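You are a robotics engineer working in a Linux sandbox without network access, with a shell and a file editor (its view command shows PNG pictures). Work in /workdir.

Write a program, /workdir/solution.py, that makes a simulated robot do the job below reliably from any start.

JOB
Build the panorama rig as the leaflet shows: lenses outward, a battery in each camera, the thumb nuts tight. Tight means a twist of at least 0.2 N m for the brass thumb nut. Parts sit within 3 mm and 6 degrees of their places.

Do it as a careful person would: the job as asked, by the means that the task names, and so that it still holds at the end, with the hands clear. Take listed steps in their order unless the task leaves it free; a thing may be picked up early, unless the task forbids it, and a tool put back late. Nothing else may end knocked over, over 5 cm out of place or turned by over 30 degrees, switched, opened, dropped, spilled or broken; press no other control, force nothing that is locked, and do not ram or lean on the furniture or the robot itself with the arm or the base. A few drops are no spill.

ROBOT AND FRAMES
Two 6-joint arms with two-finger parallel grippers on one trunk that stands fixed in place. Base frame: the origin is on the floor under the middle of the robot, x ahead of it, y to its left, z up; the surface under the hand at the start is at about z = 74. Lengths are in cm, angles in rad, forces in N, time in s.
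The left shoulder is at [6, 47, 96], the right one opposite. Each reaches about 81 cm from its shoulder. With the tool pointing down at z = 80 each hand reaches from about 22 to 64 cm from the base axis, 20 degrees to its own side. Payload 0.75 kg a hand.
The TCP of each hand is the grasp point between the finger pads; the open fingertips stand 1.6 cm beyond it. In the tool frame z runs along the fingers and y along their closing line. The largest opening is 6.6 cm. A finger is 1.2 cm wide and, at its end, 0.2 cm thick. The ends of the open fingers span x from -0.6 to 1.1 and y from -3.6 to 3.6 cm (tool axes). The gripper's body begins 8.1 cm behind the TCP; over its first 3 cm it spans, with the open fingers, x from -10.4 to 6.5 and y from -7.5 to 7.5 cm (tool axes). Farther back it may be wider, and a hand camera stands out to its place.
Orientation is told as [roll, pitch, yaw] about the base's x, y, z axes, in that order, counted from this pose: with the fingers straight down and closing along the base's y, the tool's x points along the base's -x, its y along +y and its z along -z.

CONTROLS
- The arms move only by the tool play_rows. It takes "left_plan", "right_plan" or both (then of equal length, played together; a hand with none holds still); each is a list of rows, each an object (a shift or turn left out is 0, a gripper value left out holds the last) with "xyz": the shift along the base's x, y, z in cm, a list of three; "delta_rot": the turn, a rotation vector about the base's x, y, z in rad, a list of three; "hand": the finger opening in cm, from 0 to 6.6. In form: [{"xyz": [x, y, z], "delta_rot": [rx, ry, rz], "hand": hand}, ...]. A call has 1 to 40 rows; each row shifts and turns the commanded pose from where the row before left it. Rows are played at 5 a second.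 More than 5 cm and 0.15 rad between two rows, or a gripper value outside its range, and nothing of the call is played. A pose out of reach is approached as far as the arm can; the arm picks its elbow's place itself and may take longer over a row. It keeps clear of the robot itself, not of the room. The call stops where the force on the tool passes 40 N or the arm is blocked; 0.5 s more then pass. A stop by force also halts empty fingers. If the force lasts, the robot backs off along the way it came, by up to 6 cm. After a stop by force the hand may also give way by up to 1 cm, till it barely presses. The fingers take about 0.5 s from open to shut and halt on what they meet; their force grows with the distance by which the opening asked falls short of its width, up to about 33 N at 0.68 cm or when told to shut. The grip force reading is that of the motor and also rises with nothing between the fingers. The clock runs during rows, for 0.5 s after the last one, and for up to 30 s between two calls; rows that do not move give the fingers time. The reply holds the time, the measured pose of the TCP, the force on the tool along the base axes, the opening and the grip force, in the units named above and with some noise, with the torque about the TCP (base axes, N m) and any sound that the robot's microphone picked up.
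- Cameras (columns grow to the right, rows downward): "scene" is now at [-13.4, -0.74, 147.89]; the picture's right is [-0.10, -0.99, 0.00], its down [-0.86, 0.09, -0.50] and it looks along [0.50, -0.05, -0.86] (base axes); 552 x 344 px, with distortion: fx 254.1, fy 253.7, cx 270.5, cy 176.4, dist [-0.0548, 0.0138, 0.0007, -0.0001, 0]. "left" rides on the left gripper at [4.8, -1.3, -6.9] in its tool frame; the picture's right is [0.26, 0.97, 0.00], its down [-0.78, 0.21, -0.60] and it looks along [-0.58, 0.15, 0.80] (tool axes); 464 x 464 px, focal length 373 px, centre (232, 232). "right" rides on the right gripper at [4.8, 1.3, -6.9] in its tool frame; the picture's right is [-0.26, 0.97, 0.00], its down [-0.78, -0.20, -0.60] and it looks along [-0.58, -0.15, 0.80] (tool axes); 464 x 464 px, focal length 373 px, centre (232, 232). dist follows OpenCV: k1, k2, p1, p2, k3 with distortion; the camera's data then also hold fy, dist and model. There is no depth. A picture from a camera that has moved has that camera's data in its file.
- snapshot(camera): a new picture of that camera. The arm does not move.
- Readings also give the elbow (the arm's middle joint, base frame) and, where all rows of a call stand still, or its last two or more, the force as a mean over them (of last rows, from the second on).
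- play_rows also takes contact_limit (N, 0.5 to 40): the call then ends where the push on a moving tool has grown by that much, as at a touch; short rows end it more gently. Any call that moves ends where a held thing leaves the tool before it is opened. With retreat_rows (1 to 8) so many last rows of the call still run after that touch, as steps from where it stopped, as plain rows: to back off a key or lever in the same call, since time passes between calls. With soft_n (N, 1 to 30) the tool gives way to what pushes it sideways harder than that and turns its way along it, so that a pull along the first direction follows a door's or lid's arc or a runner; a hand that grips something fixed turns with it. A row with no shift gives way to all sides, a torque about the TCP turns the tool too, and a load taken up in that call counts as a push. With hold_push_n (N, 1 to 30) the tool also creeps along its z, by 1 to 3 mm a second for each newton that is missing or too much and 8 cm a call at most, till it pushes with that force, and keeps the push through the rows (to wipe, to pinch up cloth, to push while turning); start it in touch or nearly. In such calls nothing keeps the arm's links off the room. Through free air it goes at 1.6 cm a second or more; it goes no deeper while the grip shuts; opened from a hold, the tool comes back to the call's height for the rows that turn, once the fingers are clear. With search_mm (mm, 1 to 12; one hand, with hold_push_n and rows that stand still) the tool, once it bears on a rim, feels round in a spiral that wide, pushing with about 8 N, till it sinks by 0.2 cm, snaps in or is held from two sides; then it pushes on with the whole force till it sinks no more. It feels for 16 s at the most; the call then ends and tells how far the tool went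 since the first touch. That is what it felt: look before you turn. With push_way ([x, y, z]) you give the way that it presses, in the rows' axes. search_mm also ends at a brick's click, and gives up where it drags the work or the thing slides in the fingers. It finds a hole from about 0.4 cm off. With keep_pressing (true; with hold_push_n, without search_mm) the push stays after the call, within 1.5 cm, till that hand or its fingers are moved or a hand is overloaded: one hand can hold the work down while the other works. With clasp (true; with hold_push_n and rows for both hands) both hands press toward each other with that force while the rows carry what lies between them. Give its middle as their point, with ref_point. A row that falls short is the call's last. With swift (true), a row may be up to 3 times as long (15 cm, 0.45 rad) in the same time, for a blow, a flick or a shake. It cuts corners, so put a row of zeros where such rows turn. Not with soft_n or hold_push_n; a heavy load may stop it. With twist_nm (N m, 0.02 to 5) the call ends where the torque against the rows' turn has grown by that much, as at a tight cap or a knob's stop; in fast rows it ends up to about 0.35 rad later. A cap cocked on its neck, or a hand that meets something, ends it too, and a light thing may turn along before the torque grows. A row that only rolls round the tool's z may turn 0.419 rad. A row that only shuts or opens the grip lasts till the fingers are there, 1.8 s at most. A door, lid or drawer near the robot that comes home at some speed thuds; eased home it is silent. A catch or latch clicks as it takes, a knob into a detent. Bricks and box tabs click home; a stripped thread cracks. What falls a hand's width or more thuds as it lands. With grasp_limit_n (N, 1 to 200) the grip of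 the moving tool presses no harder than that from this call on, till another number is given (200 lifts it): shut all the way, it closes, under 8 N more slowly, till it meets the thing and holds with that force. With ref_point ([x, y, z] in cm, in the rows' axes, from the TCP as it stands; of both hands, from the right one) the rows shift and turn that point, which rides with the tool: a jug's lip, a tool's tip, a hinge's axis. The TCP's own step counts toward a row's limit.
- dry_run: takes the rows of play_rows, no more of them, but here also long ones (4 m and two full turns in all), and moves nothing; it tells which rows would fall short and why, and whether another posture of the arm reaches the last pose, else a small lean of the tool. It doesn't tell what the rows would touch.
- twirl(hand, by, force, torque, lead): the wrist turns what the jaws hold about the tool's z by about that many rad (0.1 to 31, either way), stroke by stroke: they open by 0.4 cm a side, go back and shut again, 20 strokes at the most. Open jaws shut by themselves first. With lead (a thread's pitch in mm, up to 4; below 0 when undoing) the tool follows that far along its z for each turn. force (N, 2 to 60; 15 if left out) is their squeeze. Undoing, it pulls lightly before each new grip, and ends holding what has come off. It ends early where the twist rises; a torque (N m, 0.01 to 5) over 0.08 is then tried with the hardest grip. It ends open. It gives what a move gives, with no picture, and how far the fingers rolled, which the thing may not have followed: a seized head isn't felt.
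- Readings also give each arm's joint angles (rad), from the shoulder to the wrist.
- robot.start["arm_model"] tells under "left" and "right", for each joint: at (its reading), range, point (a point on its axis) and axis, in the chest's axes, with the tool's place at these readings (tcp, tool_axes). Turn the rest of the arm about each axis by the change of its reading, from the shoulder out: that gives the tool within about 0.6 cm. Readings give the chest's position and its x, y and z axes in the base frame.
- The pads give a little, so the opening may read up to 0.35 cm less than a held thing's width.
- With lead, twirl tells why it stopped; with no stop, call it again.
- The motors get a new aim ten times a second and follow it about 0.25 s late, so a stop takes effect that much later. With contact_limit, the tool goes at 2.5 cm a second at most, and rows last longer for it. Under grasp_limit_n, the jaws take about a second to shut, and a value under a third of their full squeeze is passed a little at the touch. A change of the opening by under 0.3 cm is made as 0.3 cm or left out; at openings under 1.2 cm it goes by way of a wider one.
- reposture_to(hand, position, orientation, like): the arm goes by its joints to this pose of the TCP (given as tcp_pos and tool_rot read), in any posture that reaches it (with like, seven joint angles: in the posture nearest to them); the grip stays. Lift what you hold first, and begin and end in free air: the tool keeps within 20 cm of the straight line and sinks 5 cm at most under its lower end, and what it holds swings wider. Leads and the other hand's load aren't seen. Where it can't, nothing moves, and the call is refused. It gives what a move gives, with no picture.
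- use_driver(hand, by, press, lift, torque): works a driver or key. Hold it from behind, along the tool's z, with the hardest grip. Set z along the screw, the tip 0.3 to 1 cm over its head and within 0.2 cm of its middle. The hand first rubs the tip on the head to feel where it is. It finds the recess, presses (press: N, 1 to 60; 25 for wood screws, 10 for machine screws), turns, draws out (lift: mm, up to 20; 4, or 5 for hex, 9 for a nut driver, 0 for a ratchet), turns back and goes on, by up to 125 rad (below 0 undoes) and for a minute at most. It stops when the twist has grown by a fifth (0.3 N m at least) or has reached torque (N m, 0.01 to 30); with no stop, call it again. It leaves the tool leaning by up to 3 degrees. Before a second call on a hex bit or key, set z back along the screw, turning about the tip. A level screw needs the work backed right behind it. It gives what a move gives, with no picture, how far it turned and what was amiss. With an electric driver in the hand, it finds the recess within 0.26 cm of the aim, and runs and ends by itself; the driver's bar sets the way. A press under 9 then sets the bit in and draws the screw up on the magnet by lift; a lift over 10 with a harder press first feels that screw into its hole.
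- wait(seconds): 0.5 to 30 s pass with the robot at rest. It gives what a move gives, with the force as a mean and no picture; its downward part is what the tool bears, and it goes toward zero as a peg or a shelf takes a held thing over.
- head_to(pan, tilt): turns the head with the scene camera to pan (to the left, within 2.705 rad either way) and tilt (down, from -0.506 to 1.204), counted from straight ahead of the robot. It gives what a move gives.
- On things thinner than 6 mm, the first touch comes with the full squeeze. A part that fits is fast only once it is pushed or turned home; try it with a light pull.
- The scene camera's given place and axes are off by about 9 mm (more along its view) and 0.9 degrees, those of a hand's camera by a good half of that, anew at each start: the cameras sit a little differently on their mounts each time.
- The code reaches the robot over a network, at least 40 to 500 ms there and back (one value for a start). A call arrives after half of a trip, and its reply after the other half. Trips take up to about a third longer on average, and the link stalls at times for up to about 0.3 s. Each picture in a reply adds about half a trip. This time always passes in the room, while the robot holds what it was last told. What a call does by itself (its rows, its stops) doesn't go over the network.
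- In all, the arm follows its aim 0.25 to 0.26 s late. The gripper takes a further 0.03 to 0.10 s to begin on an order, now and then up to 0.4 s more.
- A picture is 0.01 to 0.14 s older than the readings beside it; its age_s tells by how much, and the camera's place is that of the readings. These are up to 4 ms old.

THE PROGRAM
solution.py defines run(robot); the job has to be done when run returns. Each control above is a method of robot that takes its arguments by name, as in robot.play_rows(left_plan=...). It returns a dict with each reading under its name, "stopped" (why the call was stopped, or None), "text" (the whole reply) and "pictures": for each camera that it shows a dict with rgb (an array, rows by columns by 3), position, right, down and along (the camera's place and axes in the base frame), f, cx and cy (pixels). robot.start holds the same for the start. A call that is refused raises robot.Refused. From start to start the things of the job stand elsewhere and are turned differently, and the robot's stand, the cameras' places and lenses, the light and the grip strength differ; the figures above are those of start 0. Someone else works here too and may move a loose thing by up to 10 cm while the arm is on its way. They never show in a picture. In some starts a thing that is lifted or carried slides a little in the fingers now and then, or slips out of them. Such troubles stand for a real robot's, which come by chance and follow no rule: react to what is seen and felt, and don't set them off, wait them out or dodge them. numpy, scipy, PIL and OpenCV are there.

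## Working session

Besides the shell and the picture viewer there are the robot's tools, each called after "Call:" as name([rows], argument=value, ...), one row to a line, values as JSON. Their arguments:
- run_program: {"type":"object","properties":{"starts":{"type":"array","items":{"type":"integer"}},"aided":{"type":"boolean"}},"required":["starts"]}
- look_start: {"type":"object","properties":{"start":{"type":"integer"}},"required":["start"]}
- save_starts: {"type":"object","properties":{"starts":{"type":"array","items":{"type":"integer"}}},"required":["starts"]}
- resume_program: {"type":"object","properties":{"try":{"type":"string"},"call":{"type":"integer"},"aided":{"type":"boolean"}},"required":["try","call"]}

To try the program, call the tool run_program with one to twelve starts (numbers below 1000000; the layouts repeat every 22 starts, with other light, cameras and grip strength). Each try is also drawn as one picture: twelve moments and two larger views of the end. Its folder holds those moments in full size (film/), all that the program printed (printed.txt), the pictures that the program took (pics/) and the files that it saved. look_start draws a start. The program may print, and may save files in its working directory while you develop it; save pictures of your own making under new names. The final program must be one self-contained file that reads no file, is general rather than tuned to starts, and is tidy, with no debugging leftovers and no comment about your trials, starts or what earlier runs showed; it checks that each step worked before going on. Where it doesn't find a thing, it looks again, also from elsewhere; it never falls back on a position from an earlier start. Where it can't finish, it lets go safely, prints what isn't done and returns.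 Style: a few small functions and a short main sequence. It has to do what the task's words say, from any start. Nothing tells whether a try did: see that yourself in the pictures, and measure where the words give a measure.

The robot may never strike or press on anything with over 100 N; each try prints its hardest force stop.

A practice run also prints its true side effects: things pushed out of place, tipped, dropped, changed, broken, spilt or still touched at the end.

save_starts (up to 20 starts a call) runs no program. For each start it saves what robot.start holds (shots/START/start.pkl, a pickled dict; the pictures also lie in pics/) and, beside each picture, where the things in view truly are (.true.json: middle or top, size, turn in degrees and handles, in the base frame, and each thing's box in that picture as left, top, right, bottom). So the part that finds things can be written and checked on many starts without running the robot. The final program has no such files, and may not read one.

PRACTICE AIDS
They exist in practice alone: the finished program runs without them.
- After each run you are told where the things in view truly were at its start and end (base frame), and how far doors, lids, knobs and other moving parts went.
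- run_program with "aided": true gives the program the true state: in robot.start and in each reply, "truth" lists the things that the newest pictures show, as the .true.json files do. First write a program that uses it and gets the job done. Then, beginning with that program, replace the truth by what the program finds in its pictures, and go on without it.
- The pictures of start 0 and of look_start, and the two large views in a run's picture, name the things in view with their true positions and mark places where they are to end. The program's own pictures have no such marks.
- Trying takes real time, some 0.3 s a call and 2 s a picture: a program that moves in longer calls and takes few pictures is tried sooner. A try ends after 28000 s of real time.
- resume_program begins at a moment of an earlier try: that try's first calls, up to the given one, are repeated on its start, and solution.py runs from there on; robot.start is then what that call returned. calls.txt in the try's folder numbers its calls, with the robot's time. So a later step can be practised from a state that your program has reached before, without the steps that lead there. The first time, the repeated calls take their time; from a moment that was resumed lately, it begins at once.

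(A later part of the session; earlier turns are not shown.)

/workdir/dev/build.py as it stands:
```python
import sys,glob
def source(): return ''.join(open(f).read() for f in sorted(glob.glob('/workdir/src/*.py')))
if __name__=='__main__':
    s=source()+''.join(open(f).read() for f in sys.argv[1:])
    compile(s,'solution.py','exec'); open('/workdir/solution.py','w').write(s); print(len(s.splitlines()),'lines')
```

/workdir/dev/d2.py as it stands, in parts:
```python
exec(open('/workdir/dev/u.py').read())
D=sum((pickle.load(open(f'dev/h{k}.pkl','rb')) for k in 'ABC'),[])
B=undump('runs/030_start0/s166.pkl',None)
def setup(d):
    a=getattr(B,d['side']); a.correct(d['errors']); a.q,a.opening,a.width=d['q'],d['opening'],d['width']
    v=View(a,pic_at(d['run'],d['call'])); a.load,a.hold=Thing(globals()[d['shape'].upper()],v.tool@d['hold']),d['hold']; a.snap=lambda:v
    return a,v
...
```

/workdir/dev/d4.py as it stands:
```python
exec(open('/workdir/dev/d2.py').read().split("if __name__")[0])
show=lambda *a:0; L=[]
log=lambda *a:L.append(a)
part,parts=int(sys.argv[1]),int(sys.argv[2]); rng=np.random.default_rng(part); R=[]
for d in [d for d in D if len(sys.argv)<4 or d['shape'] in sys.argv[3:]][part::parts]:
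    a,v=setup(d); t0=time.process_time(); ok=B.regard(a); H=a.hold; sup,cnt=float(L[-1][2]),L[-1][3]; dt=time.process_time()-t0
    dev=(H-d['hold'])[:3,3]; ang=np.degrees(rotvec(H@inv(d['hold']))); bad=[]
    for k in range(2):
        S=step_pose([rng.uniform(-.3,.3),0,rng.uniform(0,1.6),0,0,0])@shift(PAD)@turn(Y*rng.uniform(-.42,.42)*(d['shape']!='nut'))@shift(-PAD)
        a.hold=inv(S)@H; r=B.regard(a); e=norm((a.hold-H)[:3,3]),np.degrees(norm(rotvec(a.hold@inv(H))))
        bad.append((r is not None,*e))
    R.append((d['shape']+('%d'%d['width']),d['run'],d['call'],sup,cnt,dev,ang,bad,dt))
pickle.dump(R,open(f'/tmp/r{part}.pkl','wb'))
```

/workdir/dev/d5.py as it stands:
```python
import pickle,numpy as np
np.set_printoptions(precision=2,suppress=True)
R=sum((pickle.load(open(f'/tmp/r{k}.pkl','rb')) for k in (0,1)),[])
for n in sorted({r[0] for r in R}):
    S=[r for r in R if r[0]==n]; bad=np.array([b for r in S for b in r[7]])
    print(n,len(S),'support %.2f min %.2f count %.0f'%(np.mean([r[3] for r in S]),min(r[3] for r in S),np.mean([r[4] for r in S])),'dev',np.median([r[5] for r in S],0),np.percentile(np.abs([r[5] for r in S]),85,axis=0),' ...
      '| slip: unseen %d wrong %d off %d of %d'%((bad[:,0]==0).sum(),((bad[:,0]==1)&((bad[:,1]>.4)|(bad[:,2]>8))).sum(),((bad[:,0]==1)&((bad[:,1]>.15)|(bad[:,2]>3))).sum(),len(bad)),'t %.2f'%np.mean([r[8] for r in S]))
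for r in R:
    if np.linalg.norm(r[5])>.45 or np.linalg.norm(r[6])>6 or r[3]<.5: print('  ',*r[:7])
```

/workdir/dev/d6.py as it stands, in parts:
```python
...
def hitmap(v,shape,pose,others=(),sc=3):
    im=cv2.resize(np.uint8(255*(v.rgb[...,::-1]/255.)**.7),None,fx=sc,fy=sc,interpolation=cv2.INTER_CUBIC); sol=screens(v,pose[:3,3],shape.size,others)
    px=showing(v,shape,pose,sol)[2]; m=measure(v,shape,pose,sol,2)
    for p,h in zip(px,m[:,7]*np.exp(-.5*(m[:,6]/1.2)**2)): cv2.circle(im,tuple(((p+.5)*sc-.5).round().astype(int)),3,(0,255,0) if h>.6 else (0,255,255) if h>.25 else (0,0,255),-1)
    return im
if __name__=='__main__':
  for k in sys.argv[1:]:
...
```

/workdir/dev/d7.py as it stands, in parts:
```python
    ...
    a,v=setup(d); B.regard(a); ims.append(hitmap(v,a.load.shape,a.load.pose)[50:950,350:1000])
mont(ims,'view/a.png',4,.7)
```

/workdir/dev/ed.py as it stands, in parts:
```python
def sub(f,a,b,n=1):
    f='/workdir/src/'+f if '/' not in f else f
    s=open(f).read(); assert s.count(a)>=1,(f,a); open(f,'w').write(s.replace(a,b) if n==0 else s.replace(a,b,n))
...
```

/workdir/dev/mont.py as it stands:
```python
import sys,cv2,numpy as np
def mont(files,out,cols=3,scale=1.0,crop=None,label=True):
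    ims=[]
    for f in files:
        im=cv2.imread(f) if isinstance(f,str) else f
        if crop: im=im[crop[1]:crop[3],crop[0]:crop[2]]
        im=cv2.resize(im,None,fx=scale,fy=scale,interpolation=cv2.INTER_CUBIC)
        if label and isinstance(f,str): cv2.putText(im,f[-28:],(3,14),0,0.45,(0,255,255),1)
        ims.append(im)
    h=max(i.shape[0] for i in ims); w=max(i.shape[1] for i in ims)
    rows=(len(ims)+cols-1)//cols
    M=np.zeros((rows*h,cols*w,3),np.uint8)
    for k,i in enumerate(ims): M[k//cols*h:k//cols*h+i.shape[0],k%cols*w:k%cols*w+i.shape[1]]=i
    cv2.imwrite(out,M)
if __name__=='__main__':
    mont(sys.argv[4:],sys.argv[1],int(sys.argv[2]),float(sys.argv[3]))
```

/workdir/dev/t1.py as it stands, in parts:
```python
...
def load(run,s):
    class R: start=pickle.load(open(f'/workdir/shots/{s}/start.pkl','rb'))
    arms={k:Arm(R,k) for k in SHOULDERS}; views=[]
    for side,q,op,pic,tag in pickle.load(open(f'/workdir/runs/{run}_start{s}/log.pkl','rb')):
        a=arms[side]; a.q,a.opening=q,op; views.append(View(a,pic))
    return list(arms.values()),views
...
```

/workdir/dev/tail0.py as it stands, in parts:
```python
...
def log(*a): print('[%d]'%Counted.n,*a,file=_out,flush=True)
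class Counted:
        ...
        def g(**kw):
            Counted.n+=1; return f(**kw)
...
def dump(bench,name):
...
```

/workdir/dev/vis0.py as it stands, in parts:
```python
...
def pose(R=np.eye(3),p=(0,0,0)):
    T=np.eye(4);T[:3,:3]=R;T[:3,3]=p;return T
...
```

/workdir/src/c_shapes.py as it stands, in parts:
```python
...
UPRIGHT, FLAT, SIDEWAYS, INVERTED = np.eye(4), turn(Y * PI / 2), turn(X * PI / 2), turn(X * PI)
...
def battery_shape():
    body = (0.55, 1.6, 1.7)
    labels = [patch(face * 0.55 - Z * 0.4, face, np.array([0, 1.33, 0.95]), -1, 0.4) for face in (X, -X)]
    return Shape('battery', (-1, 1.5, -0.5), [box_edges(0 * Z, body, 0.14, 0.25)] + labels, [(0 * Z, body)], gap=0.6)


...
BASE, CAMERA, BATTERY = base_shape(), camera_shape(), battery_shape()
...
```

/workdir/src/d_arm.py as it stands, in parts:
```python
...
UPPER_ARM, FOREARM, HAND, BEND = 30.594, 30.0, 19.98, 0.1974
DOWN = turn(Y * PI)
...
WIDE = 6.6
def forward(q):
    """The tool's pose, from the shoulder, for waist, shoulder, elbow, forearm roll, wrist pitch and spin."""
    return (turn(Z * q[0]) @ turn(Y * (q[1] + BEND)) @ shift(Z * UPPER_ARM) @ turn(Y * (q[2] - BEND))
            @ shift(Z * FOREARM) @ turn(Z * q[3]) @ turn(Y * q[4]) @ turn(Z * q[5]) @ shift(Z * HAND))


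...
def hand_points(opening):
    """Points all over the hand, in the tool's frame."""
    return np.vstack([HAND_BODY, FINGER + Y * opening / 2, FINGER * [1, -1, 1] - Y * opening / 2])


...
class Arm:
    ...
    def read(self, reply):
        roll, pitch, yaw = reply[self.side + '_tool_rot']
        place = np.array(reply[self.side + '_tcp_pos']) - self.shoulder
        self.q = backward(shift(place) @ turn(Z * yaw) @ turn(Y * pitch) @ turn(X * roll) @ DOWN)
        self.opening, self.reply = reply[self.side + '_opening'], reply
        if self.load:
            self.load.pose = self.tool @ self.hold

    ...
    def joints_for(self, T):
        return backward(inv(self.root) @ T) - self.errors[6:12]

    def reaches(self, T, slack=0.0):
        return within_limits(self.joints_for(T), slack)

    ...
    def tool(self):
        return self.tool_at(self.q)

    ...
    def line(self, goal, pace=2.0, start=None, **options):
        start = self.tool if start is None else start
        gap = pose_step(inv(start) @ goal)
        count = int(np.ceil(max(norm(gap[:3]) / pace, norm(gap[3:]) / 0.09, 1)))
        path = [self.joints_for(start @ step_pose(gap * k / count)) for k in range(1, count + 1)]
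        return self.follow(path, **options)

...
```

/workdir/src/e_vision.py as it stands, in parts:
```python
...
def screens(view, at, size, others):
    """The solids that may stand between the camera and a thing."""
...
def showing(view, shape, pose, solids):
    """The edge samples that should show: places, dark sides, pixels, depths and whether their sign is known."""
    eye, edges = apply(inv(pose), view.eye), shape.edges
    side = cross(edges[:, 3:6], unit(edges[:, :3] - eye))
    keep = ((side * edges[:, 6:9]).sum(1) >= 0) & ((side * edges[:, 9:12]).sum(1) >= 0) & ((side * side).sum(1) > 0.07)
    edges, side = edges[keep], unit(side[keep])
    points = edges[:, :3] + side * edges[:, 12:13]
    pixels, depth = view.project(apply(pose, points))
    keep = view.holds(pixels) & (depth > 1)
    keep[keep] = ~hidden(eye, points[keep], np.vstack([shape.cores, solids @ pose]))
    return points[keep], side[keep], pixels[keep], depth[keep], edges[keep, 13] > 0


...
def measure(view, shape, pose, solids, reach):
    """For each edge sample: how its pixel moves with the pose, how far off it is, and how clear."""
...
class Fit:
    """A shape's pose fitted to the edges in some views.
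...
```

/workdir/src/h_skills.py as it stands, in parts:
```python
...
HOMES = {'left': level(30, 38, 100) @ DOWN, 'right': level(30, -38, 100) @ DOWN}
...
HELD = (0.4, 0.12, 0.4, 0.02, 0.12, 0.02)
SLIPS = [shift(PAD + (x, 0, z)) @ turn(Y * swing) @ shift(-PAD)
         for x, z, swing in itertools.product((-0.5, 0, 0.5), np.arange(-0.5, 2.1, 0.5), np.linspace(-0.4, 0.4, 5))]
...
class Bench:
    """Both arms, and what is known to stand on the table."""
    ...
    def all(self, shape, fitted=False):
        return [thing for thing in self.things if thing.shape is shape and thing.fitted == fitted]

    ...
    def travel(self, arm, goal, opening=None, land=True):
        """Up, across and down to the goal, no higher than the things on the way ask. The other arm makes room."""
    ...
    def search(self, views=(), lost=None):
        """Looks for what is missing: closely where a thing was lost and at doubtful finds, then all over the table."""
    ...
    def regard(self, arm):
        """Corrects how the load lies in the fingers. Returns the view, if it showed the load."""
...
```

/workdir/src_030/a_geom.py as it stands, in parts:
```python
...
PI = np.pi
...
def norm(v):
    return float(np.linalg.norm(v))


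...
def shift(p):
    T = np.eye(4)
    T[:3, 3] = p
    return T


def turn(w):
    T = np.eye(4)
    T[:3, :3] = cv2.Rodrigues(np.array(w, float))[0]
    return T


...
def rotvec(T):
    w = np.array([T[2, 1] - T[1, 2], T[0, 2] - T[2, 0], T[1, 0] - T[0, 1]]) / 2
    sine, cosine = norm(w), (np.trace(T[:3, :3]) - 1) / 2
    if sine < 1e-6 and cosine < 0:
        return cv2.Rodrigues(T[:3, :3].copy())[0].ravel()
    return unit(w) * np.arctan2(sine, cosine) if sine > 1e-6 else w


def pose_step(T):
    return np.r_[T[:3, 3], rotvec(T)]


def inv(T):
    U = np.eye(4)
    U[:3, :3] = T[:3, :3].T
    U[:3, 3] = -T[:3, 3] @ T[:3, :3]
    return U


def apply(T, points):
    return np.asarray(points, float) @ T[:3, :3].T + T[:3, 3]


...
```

```bash
cd /workdir && cat > dev/x13.py <<'E'

def run(robot):
    robot=Counted(robot); b=Bench(robot); rng=np.random.default_rng(int(abs(robot.start['left_tcp_pos'][0])*100)); R=[]
    for arm in b.arms: b.travel(arm,HOMES[arm.side])
    while len(R)<900:
        arm=b.arms[len(R)%2]; s=1 if arm.side=='left' else -1
        lean=rng.uniform(0,1.25); way=rng.uniform(-PI,PI)
        T=shift([rng.uniform(19,48),s*rng.uniform(-20,66),rng.uniform(75,92)])@turn(lean*np.array([np.cos(way),np.sin(way),0]))@turn(Z*rng.uniform(-PI,PI))@DOWN
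        w=apply(T,-Z*HAND)
        if not arm.reaches(T,-0.03) or (w[0]>24 and rng.random()<.85): continue
        poses=[forward(q) for q in np.linspace(arm.aim,arm.joints_for(T),8)]
        poses=[shift(Z*h)@p for p,h in zip(poses,[0,3,6,8,9,9,8,0])]
        rows=[{'xyz':(q-p)[:3,3].tolist(),'delta_rot':rotvec(q@inv(p)).tolist()} for p,q in zip(poses,poses[1:])]
        try: r=robot.dry_run(**{arm.side+'_plan':rows}); t=r['text'] if isinstance(r,dict) else str(r)
        except robot.Refused as e: t='REFUSED '+str(e)
        R.append((arm.side,T,t))
        if len(R)<4: log(t)
    pickle.dump(R,open('dry.pkl','wb'))
E
python3 dev/build.py dev/tail0.py dev/x13.py
```

```text
1664 lines
```

Call:
run_program(starts=[0,1])

```text
start 0: the program ran to its end; ended at 95 s after 904 calls; force stops 0; side effects: none; picture: runs/031_start0/film.png
truly, at the start (base frame, cm): rig base middle [48.0, -7.0, 79.9], turned -90.0 degrees; rig camera middle [45.4, 22.1, 78.1], turned 17.0 degrees; teal battery middle [43.4, 10.4, 76.5], turned 116.0 degrees; rig camera middle [60.5, 22.6, 78.1], turned -173.0 degrees; teal battery middle [37.1, 28.7, 76.5], turned 150.0 degrees; rig camera middle [32.0, -15.6, 78.1], turned -147.0 degrees; teal battery middle [39.8, 19.6, 76.5], turned 48.0 degrees; rig camera middle [51.9, 28.9, 78.1], turned -124.0 degrees; teal battery middle [29.5, -1.9, 76.5], turned 156.0 degrees; rig camera middle [65.3, 13.7, 75.5], turned 113.0 degrees; teal battery middle [58.1, 15.3, 76.5], turned 169.0 degrees; rig camera middle [29.6, 2.9, 78.1], turned -173.0 degrees; teal battery middle [36.8, 5.7, 76.5], turned 126.0 degrees; blue top plate middle [47.0, -26.6, 76.2], turned -78.0 degrees; spacer tube middle [33.5, -23.0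, 79.5], turned -90.0 degrees; spacer tube middle [33.5, -28.0, 79.5], turned -90.0 degrees
truly, at the end (base frame, cm): rig base middle [48.0, -7.0, 79.9], turned -90.0 degrees; rig camera middle [45.4, 22.1, 78.1], turned 17.0 degrees; teal battery middle [43.4, 10.4, 76.5], turned 116.0 degrees; rig camera middle [60.5, 22.6, 78.1], turned -173.0 degrees; teal battery middle [37.1, 28.7, 76.5], turned 150.0 degrees; rig camera middle [32.0, -15.6, 78.1], turned -147.0 degrees; teal battery middle [39.8, 19.6, 76.5], turned 48.0 degrees; rig camera middle [51.9, 28.9, 78.1], turned -124.0 degrees; teal battery middle [29.5, -1.9, 76.5], turned 156.0 degrees; rig camera middle [65.3, 13.7, 75.5], turned 113.0 degrees; teal battery middle [58.1, 15.3, 76.5], turned 169.0 degrees; rig camera middle [29.6, 2.9, 78.1], turned -173.0 degrees; teal battery middle [36.8, 5.7, 76.5], turned 126.0 degrees; blue top plate middle [47.0, -26.6, 76.2], turned -78.0 degrees; spacer tube middle [33.5, -23.0, 79.5], turned -90.0 degrees; spacer tube middle [33.5, -28.0, 79.5], turned -90.0 degrees

start 1: the program ran to its end; ended at 120 s after 904 calls; force stops 0; side effects: none; picture: runs/031_start1/film.png
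truly, at the start (base frame, cm): rig base middle [49.1, -6.0, 79.9], turned 8.0 degrees; rig camera middle [39.7, 26.3, 78.1], turned -8.0 degrees; teal battery middle [26.4, 20.5, 75.7], turned -100.0 degrees; rig camera middle [48.5, 35.7, 77.7], turned 120.0 degrees; teal battery middle [59.8, 24.1, 76.5], turned -166.0 degrees; rig camera middle [30.5, -8.1, 78.1], turned -40.0 degrees; teal battery middle [41.4, 9.5, 76.5], turned 3.0 degrees; rig camera middle [52.7, 26.0, 78.1], turned -98.0 degrees; teal battery middle [28.3, 25.8, 76.5], turned -26.0 degrees; rig camera middle [43.5, 16.7, 78.1], turned 152.0 degrees; teal battery middle [38.4, 32.9, 76.5], turned 133.0 degrees; rig camera middle [31.2, 2.4, 78.1], turned 144.0 degrees; teal battery middle [58.3, 16.6, 76.5], turned 116.0 degrees; blue top plate middle [56.2, -27.9, 76.2], turned -179.0 degrees; spacer tube middle [33.5, -23.0, 79.5], turned -90.0 degrees; spacer tube middle [33.5, -28.0, 79.5], turned -90.0 degrees
truly, at the end (base frame, cm): rig base middle [49.1, -6.0, 79.9], turned 8.0 degrees; rig camera middle [39.7, 26.3, 78.1], turned -8.0 degrees; teal battery middle [26.4, 20.5, 75.7], turned -100.0 degrees; rig camera middle [48.5, 35.7, 77.7], turned 120.0 degrees; teal battery middle [59.8, 24.1, 76.5], turned -166.0 degrees; rig camera middle [30.5, -8.1, 78.1], turned -40.0 degrees; teal battery middle [41.4, 9.5, 76.5], turned 3.0 degrees; rig camera middle [52.7, 26.0, 78.1], turned -98.0 degrees; teal battery middle [28.3, 25.8, 76.5], turned -26.0 degrees; rig camera middle [43.5, 16.7, 78.1], turned 152.0 degrees; teal battery middle [38.4, 32.9, 76.5], turned 133.0 degrees; rig camera middle [31.2, 2.4, 78.1], turned 144.0 degrees; teal battery middle [58.3, 16.6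, 76.5], turned 116.0 degrees; blue top plate middle [56.2, -27.9, 76.2], turned -179.0 degrees; spacer tube middle [33.5, -23.0, 79.5], turned -90.0 degrees; spacer tube middle [33.5, -28.0, 79.5], turned -90.0 degrees
```

```bash
cd /workdir && head -c 900 runs/031_start0/log.txt; python3 - <<'E'
exec(open('/workdir/dev/u.py').read())
import re,collections
R=sum((pickle.load(open(f'runs/031_start{k}/dry.pkl','rb')) for k in (0,1)),[])
C=collections.Counter(); rows=[]
for side,T,t in R:
    m=re.search(r'row 7: ([^;]*);',t); why=m.group(1) if m else ''
    C[re.sub(r'\d+','N',why)]+=1
    w=apply(T,-Z*HAND); s=1 if side=='left' else -1
    rows.append((why,T,w,s,t))
print(C)
P=hand_points(WIDE)
def dplat(p): return np.hypot(np.maximum(p[...,0]-18,0),np.maximum(p[...,2]-83.4,0))
for lo in range(0,14):
    S=[r for r in rows if lo<=dplat(r[2])<lo+1]; print(lo,len(S),sum('body' in r[0] for r in S),sum(r[0]!='' for r in S))
print([ (r[1][:3,3].round(0),r[2].round(0),r[3]) for r in rows if 'body' in r[0] and dplat(r[2])>7][:30])
print([r[4] for r in rows if r[0] and 'body' not in r[0]][:5])
E
```

```text
[5] left hand would fall short: row 7 (row 7: the arm would meet the robot's body; short by 9.2 cm and 0.332 rad; no clear posture reaches the last pose from here)
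[6] every row is in reach
[7] every row is in reach
Counter({'': 1472, "the arm would meet the robot's body": 328})
0 8 6 6
1 7 7 7
2 9 4 4
3 15 11 11
4 14 8 8
5 24 14 14
6 34 23 23
7 34 20 20
8 35 24 24
9 32 16 16
10 45 23 23
11 46 30 30
12 57 25 25
13 69 28 28
[(array([ 20., -23.,  84.]), array([  4., -14.,  93.]), -1), (array([24., 17., 79.]), array([22.,  5., 94.]), 1), (array([ 26., -14.,  81.]), array([18., -2., 95.]), 1), (array([19., 22., 76.]), array([13., 18., 94.]), 1), (array([25., -5., 78.]), array([22.,  3., 96.]), 1), (array([ 20., -39.,  81.]), array([ 19., -22.,  91.]), -1), (array([21.,  6., 88.]), array([ 3.,  9., 96.]), 1), (array([22., 27., 82.]), array([10., 13., 91.]), 1), (array([ 24., -27.,  82.]), array([ 14., -14.,  94.]), -1), (array([ 26., -30.,  80.]), array([ 17., -19.,  95.]), -1), (array([23., 10., 76.]), array([18.,  6., 95.]), 1), (array([27., -3., 84.]), array([11.,  6., 92.]), 1), (array([21.,  4., 76.]), array([14.,  4., 95.]), -1), (array([22.,  8., 78.]), array([21., -8., 90.]), 1), (array([24.,  3., 78.]), array([21.,  0., 97.]), -1), (array([21., 16., 85.]), array([ 21.,  16., 105.]), 1), (array([ 24., -12.,  84.]), array([ 7., -7., 94.]), 1), (array([ 21., -13.,  81.]), array([ 24., -15., 100.]), -1), (array([20.,  6., 76.]), array([22., -4., 93.]), 1), (array([22.,  1., 84.]), array([ 10.,   6., 100.]), -1), (array([22., 23., 87.]), array([ 6., 13., 94.]), 1), (array([20.,  9., 78.]), array([14.,  9., 97.]), 1), (array([20., 16., 85.]), array([ 19.,   4., 100.]), -1), (array([ 20., -19.,  79.]), array([ 10., -15.,  95.]), -1), (array([19., -9., 81.]), array([31., -1., 95.]), -1), (array([32., 22., 81.]), array([20., 11., 92.]), 1), (array([ 24., -15.,  87.]), array([  6., -11.,  95.]), 1), (array([ 20., -39.,  84.]), array([ 16.,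 -28., 100.]), -1), (array([ 20., -12.,  82.]), array([ 31., -22.,  95.]), -1), (array([24.,  6., 76.]), array([23.,  0., 95.]), -1)]
[]
```

```bash
cd /workdir && cat > dev/r1.py <<'E'
exec(open('/workdir/dev/u.py').read())
import re
R=sum((pickle.load(open(f'runs/031_start{k}/dry.pkl','rb')) for k in (0,1)),[])
T=np.array([r[1] for r in R]); bad=np.array(['row 7:' in r[2] for r in R]); s=np.array([1 if r[0]=='left' else -1 for r in R])
short=np.array([float(re.search(r'row 7: [^;]*; short by ([0-9.]+)',r[2]).group(1)) if b else 0 for r,b in zip(R,bad)])
def pt(back): return T[:,:3,3]-back*T[:,:3,2]
if __name__=='__main__':
    ims=[]
    for back in (0,10,20):
        for a,b in((1,0),(2,0)):
            im=np.full((520,900,3),255,np.uint8); P=pt(back)
            for k in range(0,50,10): cv2.line(im,(0,510-k*10),(900,510-k*10),(200,)*3); cv2.putText(im,str(k),(2,505-k*10),0,.4,0)
            for v in (range(-70,71,10) if a==1 else range(70,116,5)):
                u=int(450-v*6) if a==1 else int((v-70)*19); cv2.line(im,(u,0),(u,520),(200,)*3); cv2.putText(im,str(v),(u+2,12),0,.4,0)
            for p,x in zip(P,bad): cv2.circle(im,(int(450-p[1]*6) if a==1 else int((p[2]-70)*19),int(510-p[0]*10)),3,(0,0,255) if x else (0,160,0),-1)
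            ims.append(im)
    mont(ims,'view/a.png',2,1)
E
python3 dev/r1.py
```

```text
(no output)
```

View /workdir/view/a.png

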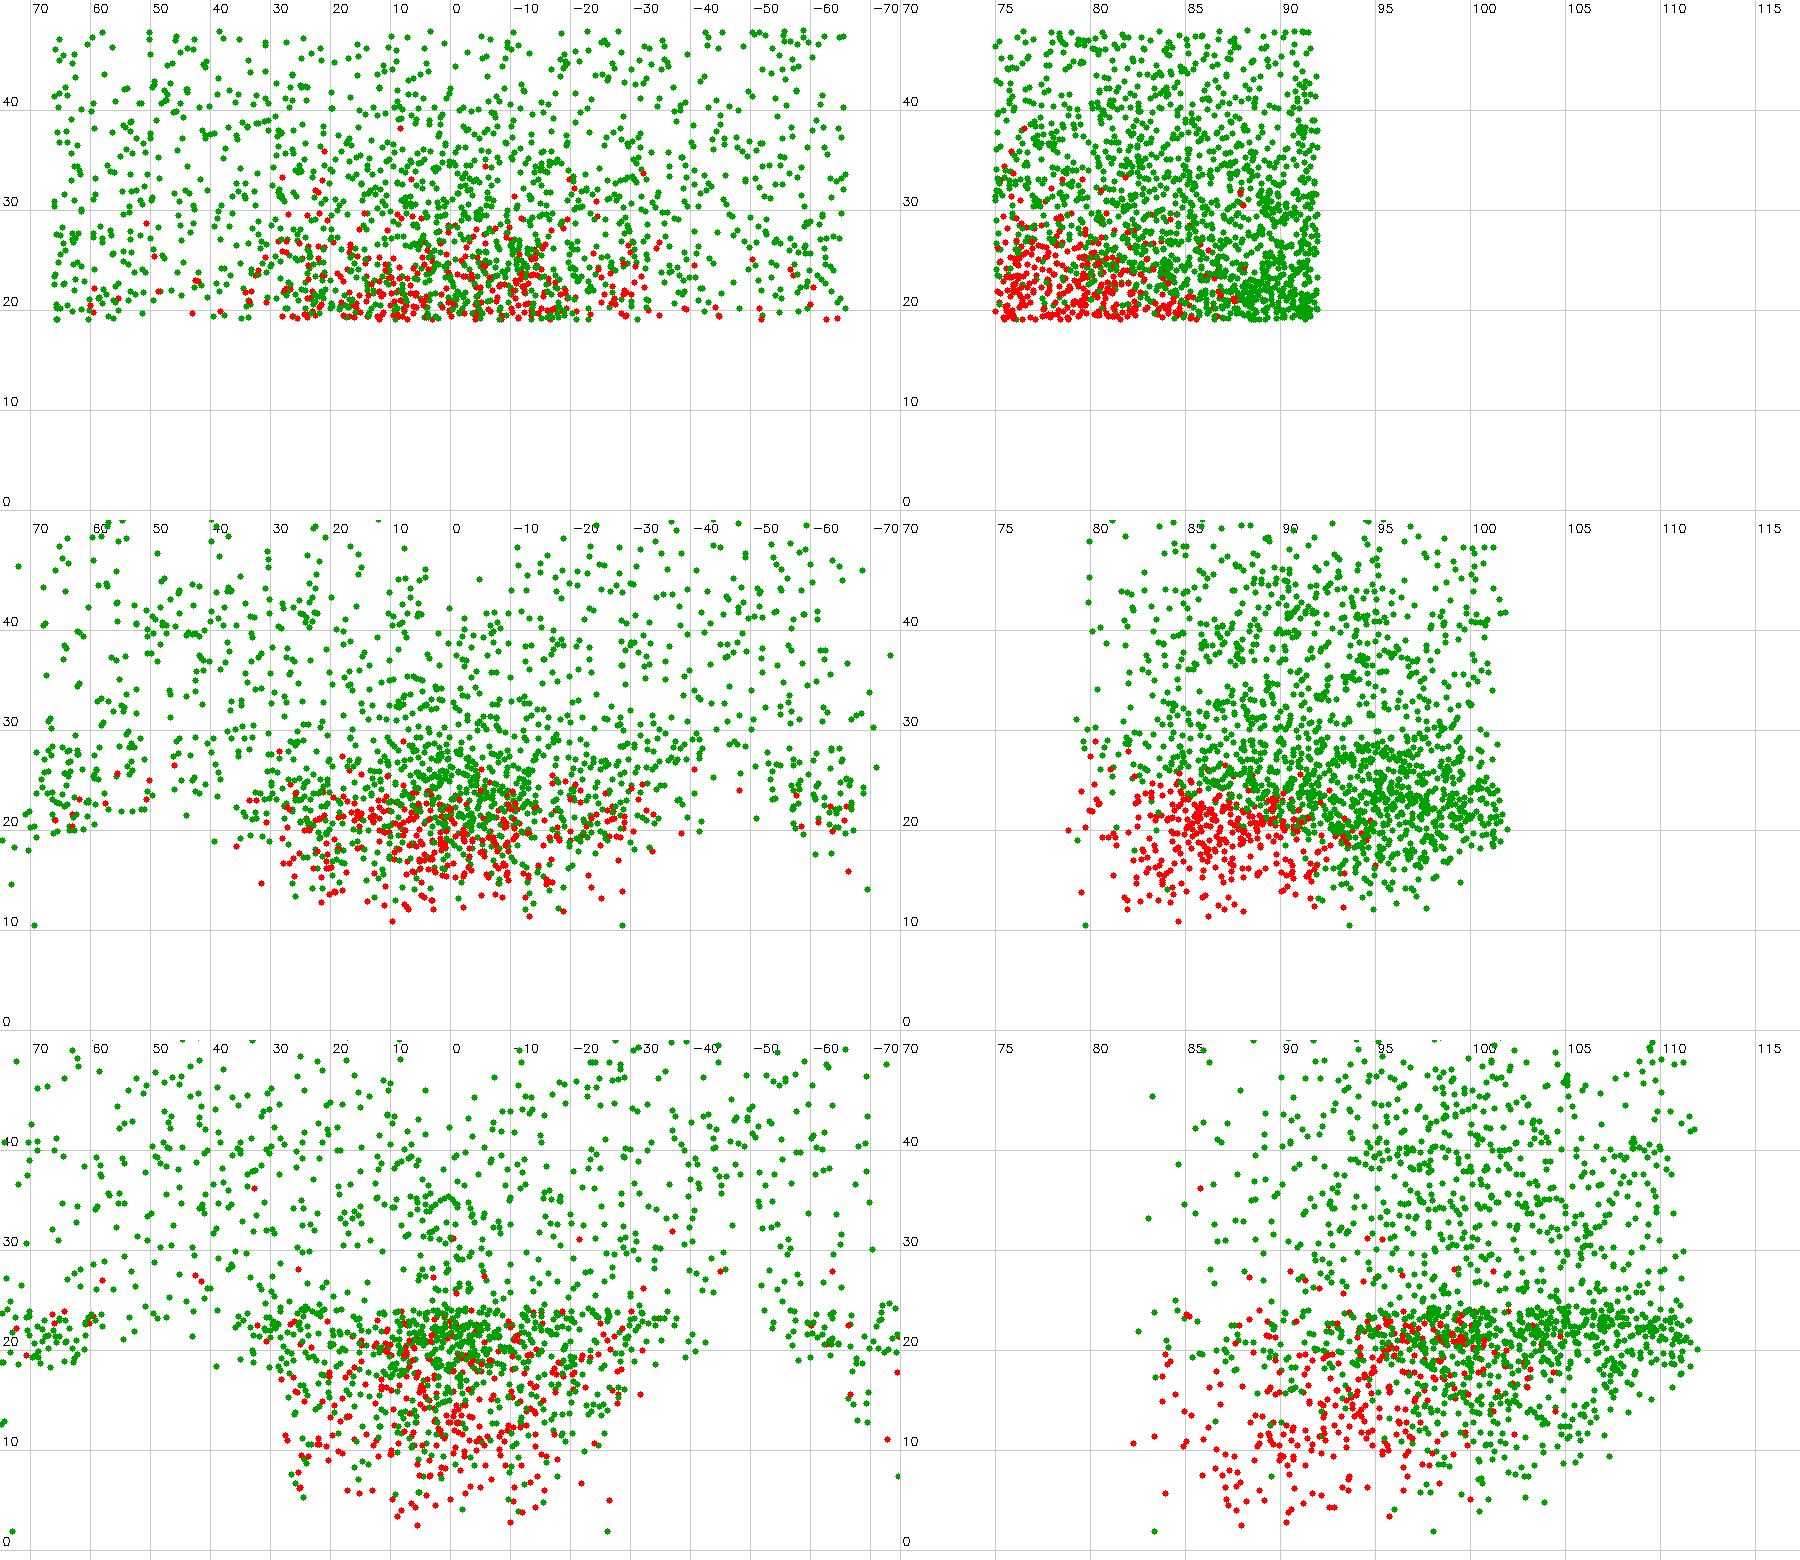

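```bash
cd /workdir && cat > dev/r2.py <<'E'
exec(open('/workdir/dev/r1.py').read().split("if __name__")[0])
def dplat(p,x0=18,z0=83.4,y0=99):
    d=np.stack([p[...,0]-x0,p[...,2]-z0,np.abs(p[...,1])-y0],-1); return np.linalg.norm(np.maximum(d,0),axis=-1)+np.minimum(d.max(-1),0)
P=hand_points(WIDE); W=np.einsum('nij,kj->nki',T[:,:3,:3],P)+T[:,None,:3,3]
d=dplat(W).min(1); mid=np.abs(T[:,1,3])<55
for lo in np.arange(-3,9,1.): m=mid&(d>=lo)&(d<lo+1); print(lo,m.sum(),bad[m].sum())
for i in np.flatnonzero(bad&(d>2.0)):
    k=dplat(W[i]).argmin(); print(s[i],T[i,:3,3],'d %.1f'%d[i],P[k],'short',short[i],'wrist',pt(20)[i],'%.1f'%dplat(pt(20)[i]))
E
python3 dev/r2.py
```

```text
-3.0 59 58
-2.0 89 73
-1.0 83 41
0.0 121 3
1.0 88 1
2.0 116 0
3.0 95 0
4.0 98 0
5.0 111 0
6.0 70 0
7.0 59 0
8.0 40 0
```

```bash
cd /workdir && cat dev/d6.py; (python3 dev/d4.py 0 2 battery &) ; python3 dev/d4.py 1 2 battery; sleep 4; python3 dev/d5.py
```

```text
exec(open('/workdir/dev/d2.py').read().split("if __name__")[0])
show=lambda *a:0; ims=[]
def hitmap(v,shape,pose,others=(),sc=3):
    im=cv2.resize(np.uint8(255*(v.rgb[...,::-1]/255.)**.7),None,fx=sc,fy=sc,interpolation=cv2.INTER_CUBIC); sol=screens(v,pose[:3,3],shape.size,others)
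    px=showing(v,shape,pose,sol)[2]; m=measure(v,shape,pose,sol,2)
    for p,h in zip(px,m[:,7]*np.exp(-.5*(m[:,6]/1.2)**2)): cv2.circle(im,tuple(((p+.5)*sc-.5).round().astype(int)),3,(0,255,0) if h>.6 else (0,255,255) if h>.25 else (0,0,255),-1)
    return im
if __name__=='__main__':
  for k in sys.argv[1:]:
    s,c=k.split('@'); d=[d for d in D if d['run'].endswith('start'+s) and d['call']==int(c)][0]; a,v=setup(d)
    f=Fit(a.load.shape,a.load.pose,[v],(),(4,3,2,2),(0.2,0.12,0.2,0.02,0.03,0.02),v.tool); print(k,f.support,f.count,(inv(v.tool)@f.pose-a.hold)[:3,3])
    ims.append(hitmap(v,a.load.shape,f.pose)[150:1000,450:950])
  mont(ims,'view/a.png',4,.9)
battery1 115 support 0.72 min 0.52 count 46 dev [ 0.    0.02 -0.08] [0.06 0.03 0.15] swing85 1.2 | slip: unseen 0 wrong 4 off 5 of 230 t 0.17
battery3 19 support 0.72 min 0.52 count 64 dev [-0.01  0.02 -0.02] [0.12 0.04 0.26] swing85 6.1 | slip: unseen 0 wrong 3 off 5 of 38 t 0.19
   battery1 030_start1 364 0.69 33 [-0.01  0.03  0.62] [-0.23 -3.58 -0.49]
   battery1 030_start1 465 0.72 39 [-0.02  0.02  0.55] [-0.3   0.15 -0.31]
   battery1 030_start9 442 0.52 24 [-0.27  0.08  0.07] [-0.85 -8.78  0.27]
   battery3 030_start9 522 0.54 58 [ 0.26 -0.01  0.49] [-0.02  6.07  0.24]
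   battery3 030_start9 562 0.77 70 [ 0.04 -0.01 -0.02] [-0.23 -6.25  0.05]
   battery3 030_start13 628 0.85 45 [0.4  0.09 0.65] [ 1.59 23.14  1.47]
   battery1 030_start12 756 0.74 44 [ 0.27  0.06 -0.4 ] [ 1.18 -0.   -0.12]
   battery3 030_start13 540 0.79 38 [0.23 0.04 1.  ] [ 0.41 24.04 -0.49]
```

```bash
cd /workdir && python3 dev/d6.py 9@442 12@579 9@522 1@364 1@465 12@756 9@562 13@628
```

```text
9@442 0.39657221553252614 33 [-0.01 -0.   -0.03]
12@579 0.5332943397000991 32 [ 0.02  0.02 -0.14]
9@522 0.16059804622399565 61 [-0.12  0.02  0.06]
1@364 0.49806432038073345 44 [ 0.08 -0.05  0.12]
1@465 0.6149701259485479 43 [ 0.12 -0.06  0.1 ]
12@756 0.3907781552090583 46 [-0.06 -0.01 -0.  ]
9@562 0.6493999605124867 62 [ 0.01 -0.    0.04]
13@628 0.5503083936997396 48 [ 0.04  0.02 -0.09]
```

View /workdir/view/a.png

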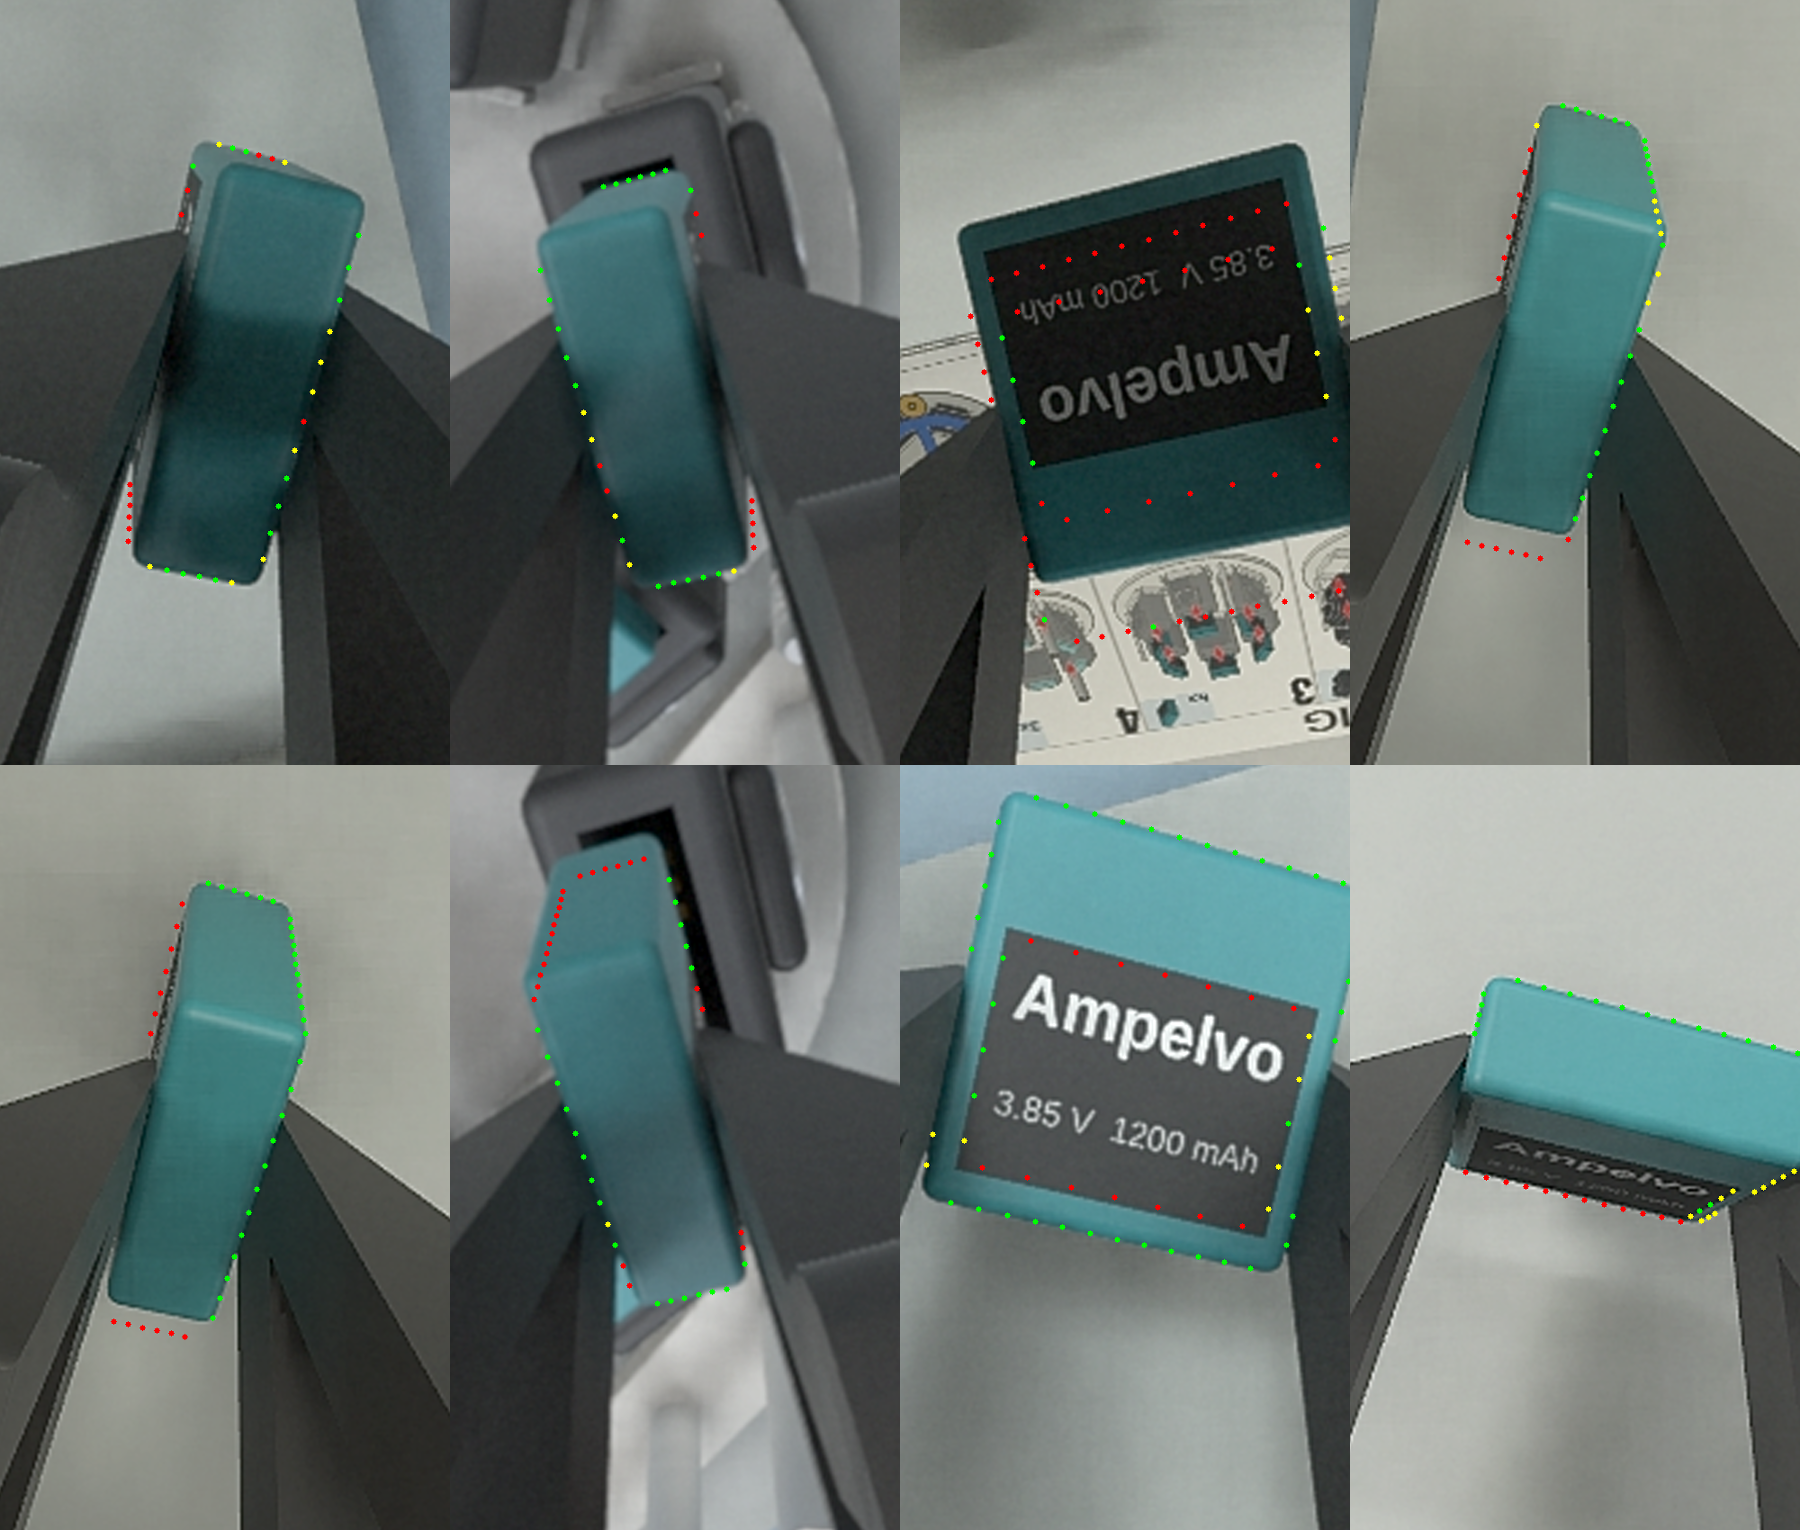

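```bash
cd /workdir && cat > dev/d9.py <<'E'
exec(open('/workdir/dev/d2.py').read().split("if __name__")[0])
show=log=lambda *a:0
R={}
for d in [d for d in D if d['shape']=='battery' and d['width']>2]:
    a,v=setup(d); B.regard(a); sol=screens(v,a.load.at,3,())
    pts,side,px,dep,_=showing(v,BATTERY,a.load.pose,sol); m=measure(v,BATTERY,a.load.pose,sol,6)
    for p,s,r in zip(pts,side,m):
        if r[7]<.8: continue
        lab=abs(abs(p[0])-.55)<.003 and abs(p[1])<1.4 and abs(p[2])<1.4
        k=np.abs(s[1:]).argmax()+1
        if abs(r[k])>20: R.setdefault(('label' if lab else 'body','xyz'[k],int(np.sign(p[k]+.4*(k==2)))),[]).append(r[6]/r[k])
for k in sorted(R): print(k,len(R[k]),np.percentile(R[k],[25,50,75]).round(3).tolist())
E
python3 dev/d9.py
```

```text
('body', 'y', -1) 114 [-0.007, 0.001, 0.007]
('body', 'y', 1) 138 [-0.006, -0.001, 0.004]
('body', 'z', -1) 104 [0.0, 0.005, 0.009]
('body', 'z', 1) 215 [-0.006, -0.003, -0.0]
('label', 'y', -1) 73 [-0.037, -0.022, -0.013]
('label', 'y', 1) 73 [0.013, 0.021, 0.031]
('label', 'z', -1) 89 [-0.09, -0.083, -0.065]
('label', 'z', 1) 98 [0.004, 0.009, 0.019]
```

```bash
cd /workdir && python3 - <<'E'
exec(open('/workdir/dev/ed.py').read())
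sub('c_shapes.py',"face * 0.55 - Z * 0.4, face, np.array([0, 1.33, 0.95])","face * 0.55 - Z * 0.44, face, np.array([0, 1.35, 1.0])")
sub('e_vision.py',"((side * side).sum(1) > 0.07)","((side * side).sum(1) > 0.012)")
E
(python3 dev/d4.py 0 2 &) ; python3 dev/d4.py 1 2; sleep 8; python3 dev/d5.py
```

```text
battery1 115 support 0.72 min 0.44 count 47 dev [ 0.01  0.02 -0.08] [0.06 0.03 0.16] swing85 1.1 | slip: unseen 0 wrong 1 off 3 of 230 t 0.14
battery3 19 support 0.81 min 0.65 count 65 dev [-0.02  0.02 -0.02] [0.17 0.04 0.55] swing85 8.9 | slip: unseen 0 wrong 1 off 4 of 38 t 0.16
camera3 118 support 0.74 min 0.65 count 93 dev [ 0.    0.01 -0.04] [0.06 0.03 0.15] swing85 0.5 | slip: unseen 0 wrong 0 off 1 of 236 t 0.18
camera4 18 support 0.77 min 0.64 count 81 dev [-0.    0.   -0.05] [0.05 0.01 0.1 ] swing85 0.6 | slip: unseen 0 wrong 0 off 0 of 36 t 0.17
nut2 28 support 0.71 min 0.58 count 42 dev [-0.04 -0.01 -0.03] [0.08 0.02 0.08] swing85 1.7 | slip: unseen 0 wrong 0 off 0 of 56 t 0.14
plate2 11 support 0.75 min 0.70 count 176 dev [-0.03 -0.01 -0.05] [0.07 0.02 0.1 ] swing85 0.8 | slip: unseen 0 wrong 0 off 0 of 22 t 0.27
tube1 27 support 0.72 min 0.58 count 71 dev [-0.06 -0.   -0.09] [0.1  0.03 0.17] swing85 0.6 | slip: unseen 0 wrong 0 off 6 of 54 t 0.15
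   camera3 030_start9 353 0.7 100 [-0.09  0.01  0.5 ] [-0.06 -3.78  0.26]
   camera3 030_start11 160 0.7 101 [-0.5  -0.3   1.72] [ 7.19 -0.55 -0.28]
   camera3 030_start11 366 0.74 84 [0.14 0.06 0.63] [-0.75  3.81  0.33]
   battery1 030_start12 756 0.74 44 [ 0.27  0.06 -0.4 ] [ 1.17 -0.03 -0.13]
   battery1 030_start12 850 0.67 40 [ 0.15  0.1  -0.48] [ 1.28 -0.15  0.25]
   battery3 030_start13 628 0.81 44 [0.26 0.03 0.95] [ 0.09 23.77 -0.07]
   battery3 030_start19 515 0.77 47 [-0.14  0.03  1.55] [-0.82 17.42  0.13]
   battery1 030_start1 364 0.83 39 [-0.69  0.17  1.15] [ -1.35 -19.53   1.64]
   battery1 030_start1 465 0.72 39 [-0.02  0.02  0.55] [-0.3   0.15 -0.31]
   camera3 030_start2 262 0.76 92 [-0.09 -0.02  0.53] [0.71 0.34 0.16]
   camera3 030_start9 221 0.77 96 [0.31 0.03 1.95] [-0.56 14.06 -0.88]
   battery3 030_start9 522 0.69 58 [0.24 0.   0.51] [-0.13  3.83  0.15]
   camera3 030_start12 313 0.7 94 [-0.03 -0.    1.67] [-0.04 -0.04 -0.38]
   battery1 030_start12 658 0.44 35 [ 0.06  0.02 -0.16] [-0.04  0.94  0.11]
   battery3 030_start13 540 0.82 46 [0.39 0.1  0.64] [ 1.84 23.22  1.07]
```

```bash
cd /workdir && cat > dev/d10.py <<'E'
exec(open('/workdir/dev/d6.py').read().rsplit("if __name__",1)[0])
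for k in sys.argv[1:]:
    s,c=k.split('@'); d=[d for d in D if d['run'].endswith('start'+s) and d['call']==int(c)][0]; a,v=setup(d); sh=a.load.shape
    fits=[Fit(sh,Fit(sh,v.tool@slip@a.hold,[v],(),(12,8,5,3),HELD,v.tool).pose,[v],(),(8,5,3,2,2),HELD,v.tool) for slip in [UPRIGHT]+SLIPS]
    keep=[]
    for f in sorted(fits,key=lambda f:-f.merit):
        if all(norm(pose_step(inv(f.pose)@g.pose)*[1,1,1,3,3,3])>.3 for g in keep) and len(keep)<4:
            keep.append(f); print(k,'%.1f %.2f'%(f.merit,f.support),f.count,(inv(v.tool)@f.pose-a.hold)[:3,3],np.degrees(rotvec(inv(v.tool)@f.pose@inv(a.hold))))
            ims.append(hitmap(v,sh,f.pose)[150:1000,450:950])
mont(ims,'view/a.png',4,.9)
E
python3 dev/d10.py 1@364 12@658; grep -A12 '^\[364\]' runs/030_start1/log.txt | cut -c1-200
```

```text
1@364 19.2 0.83 39 [-0.69  0.17  1.15] [ -1.35 -19.53   1.64]
1@364 14.6 0.73 39 [-0.03  0.04  0.66] [-0.28 -3.19 -0.99]
1@364 13.1 0.69 40 [-0.23  0.13  0.85] [-2.47 -7.3   0.39]
1@364 8.1 0.58 38 [-0.27  0.13  1.45] [ 0.71 -2.16  0.83]
12@658 3.0 0.47 35 [ 0.06  0.01 -0.2 ] [-0.18 -0.21  0.35]
12@658 1.6 0.44 41 [ 0.63 -0.15 -0.32] [-0.38 21.6   0.02]
12@658 0.8 0.42 43 [ 0.46 -0.02  0.04] [ 0.24 21.65 -0.65]
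12@658 0.6 0.41 39 [0.04 0.14 1.03] [ 0.17 21.57  0.29]
[364]   hold battery 0.55 36 [-0.19  0.1   1.23] [ 0.57 -2.63  0.09] 0.99
[366]   down [-0.13  0.24 -0.58]
[369]   refit battery 0.87 42 [-0.04  0.13 -0.02] [-0.17 -1.75  0.45]
[369] === STATE 369 827.6
[369] route battery [8.43 4.05 8.04 8.24 8.24]
[369] leg battery [29.83  0.86 76.48] right -> [ 42.53 -26.53  82.66] 4
[372]   refit battery 0.84 30 [-0.01 -0.   -0.06] [ 0.02 -0.07 -0.21]
[376]   shut battery right [0.1  0.06 0.01] 0.99 (1.1, 1.1, 0.0) lean 2
[379]   hold battery 0.72 33 [ 0.06 -0.01 -0.13] [0.54 0.37 0.29] 0.99
[379]   refit camera 0.72 37 [ 0.    0.01 -0.01] [-0.01 -0.01  0.01]
[381]     ready mm [-0.89 -0.03  4.59] rot [-0.1  -0.19  0.3 ] F [1.7, 0.4, -5.1] 
[382]     peck mm [ -0.66  -0.12 -12.31] rot [-0.03  0.22 -0.07] F [2.0, 1.2, 2.8] 
[383]     down mm [ -0.2    0.04 -14.71] rot [ 0.07  0.09 -0.01] F [0.0, 1.6, 3.3] 
```

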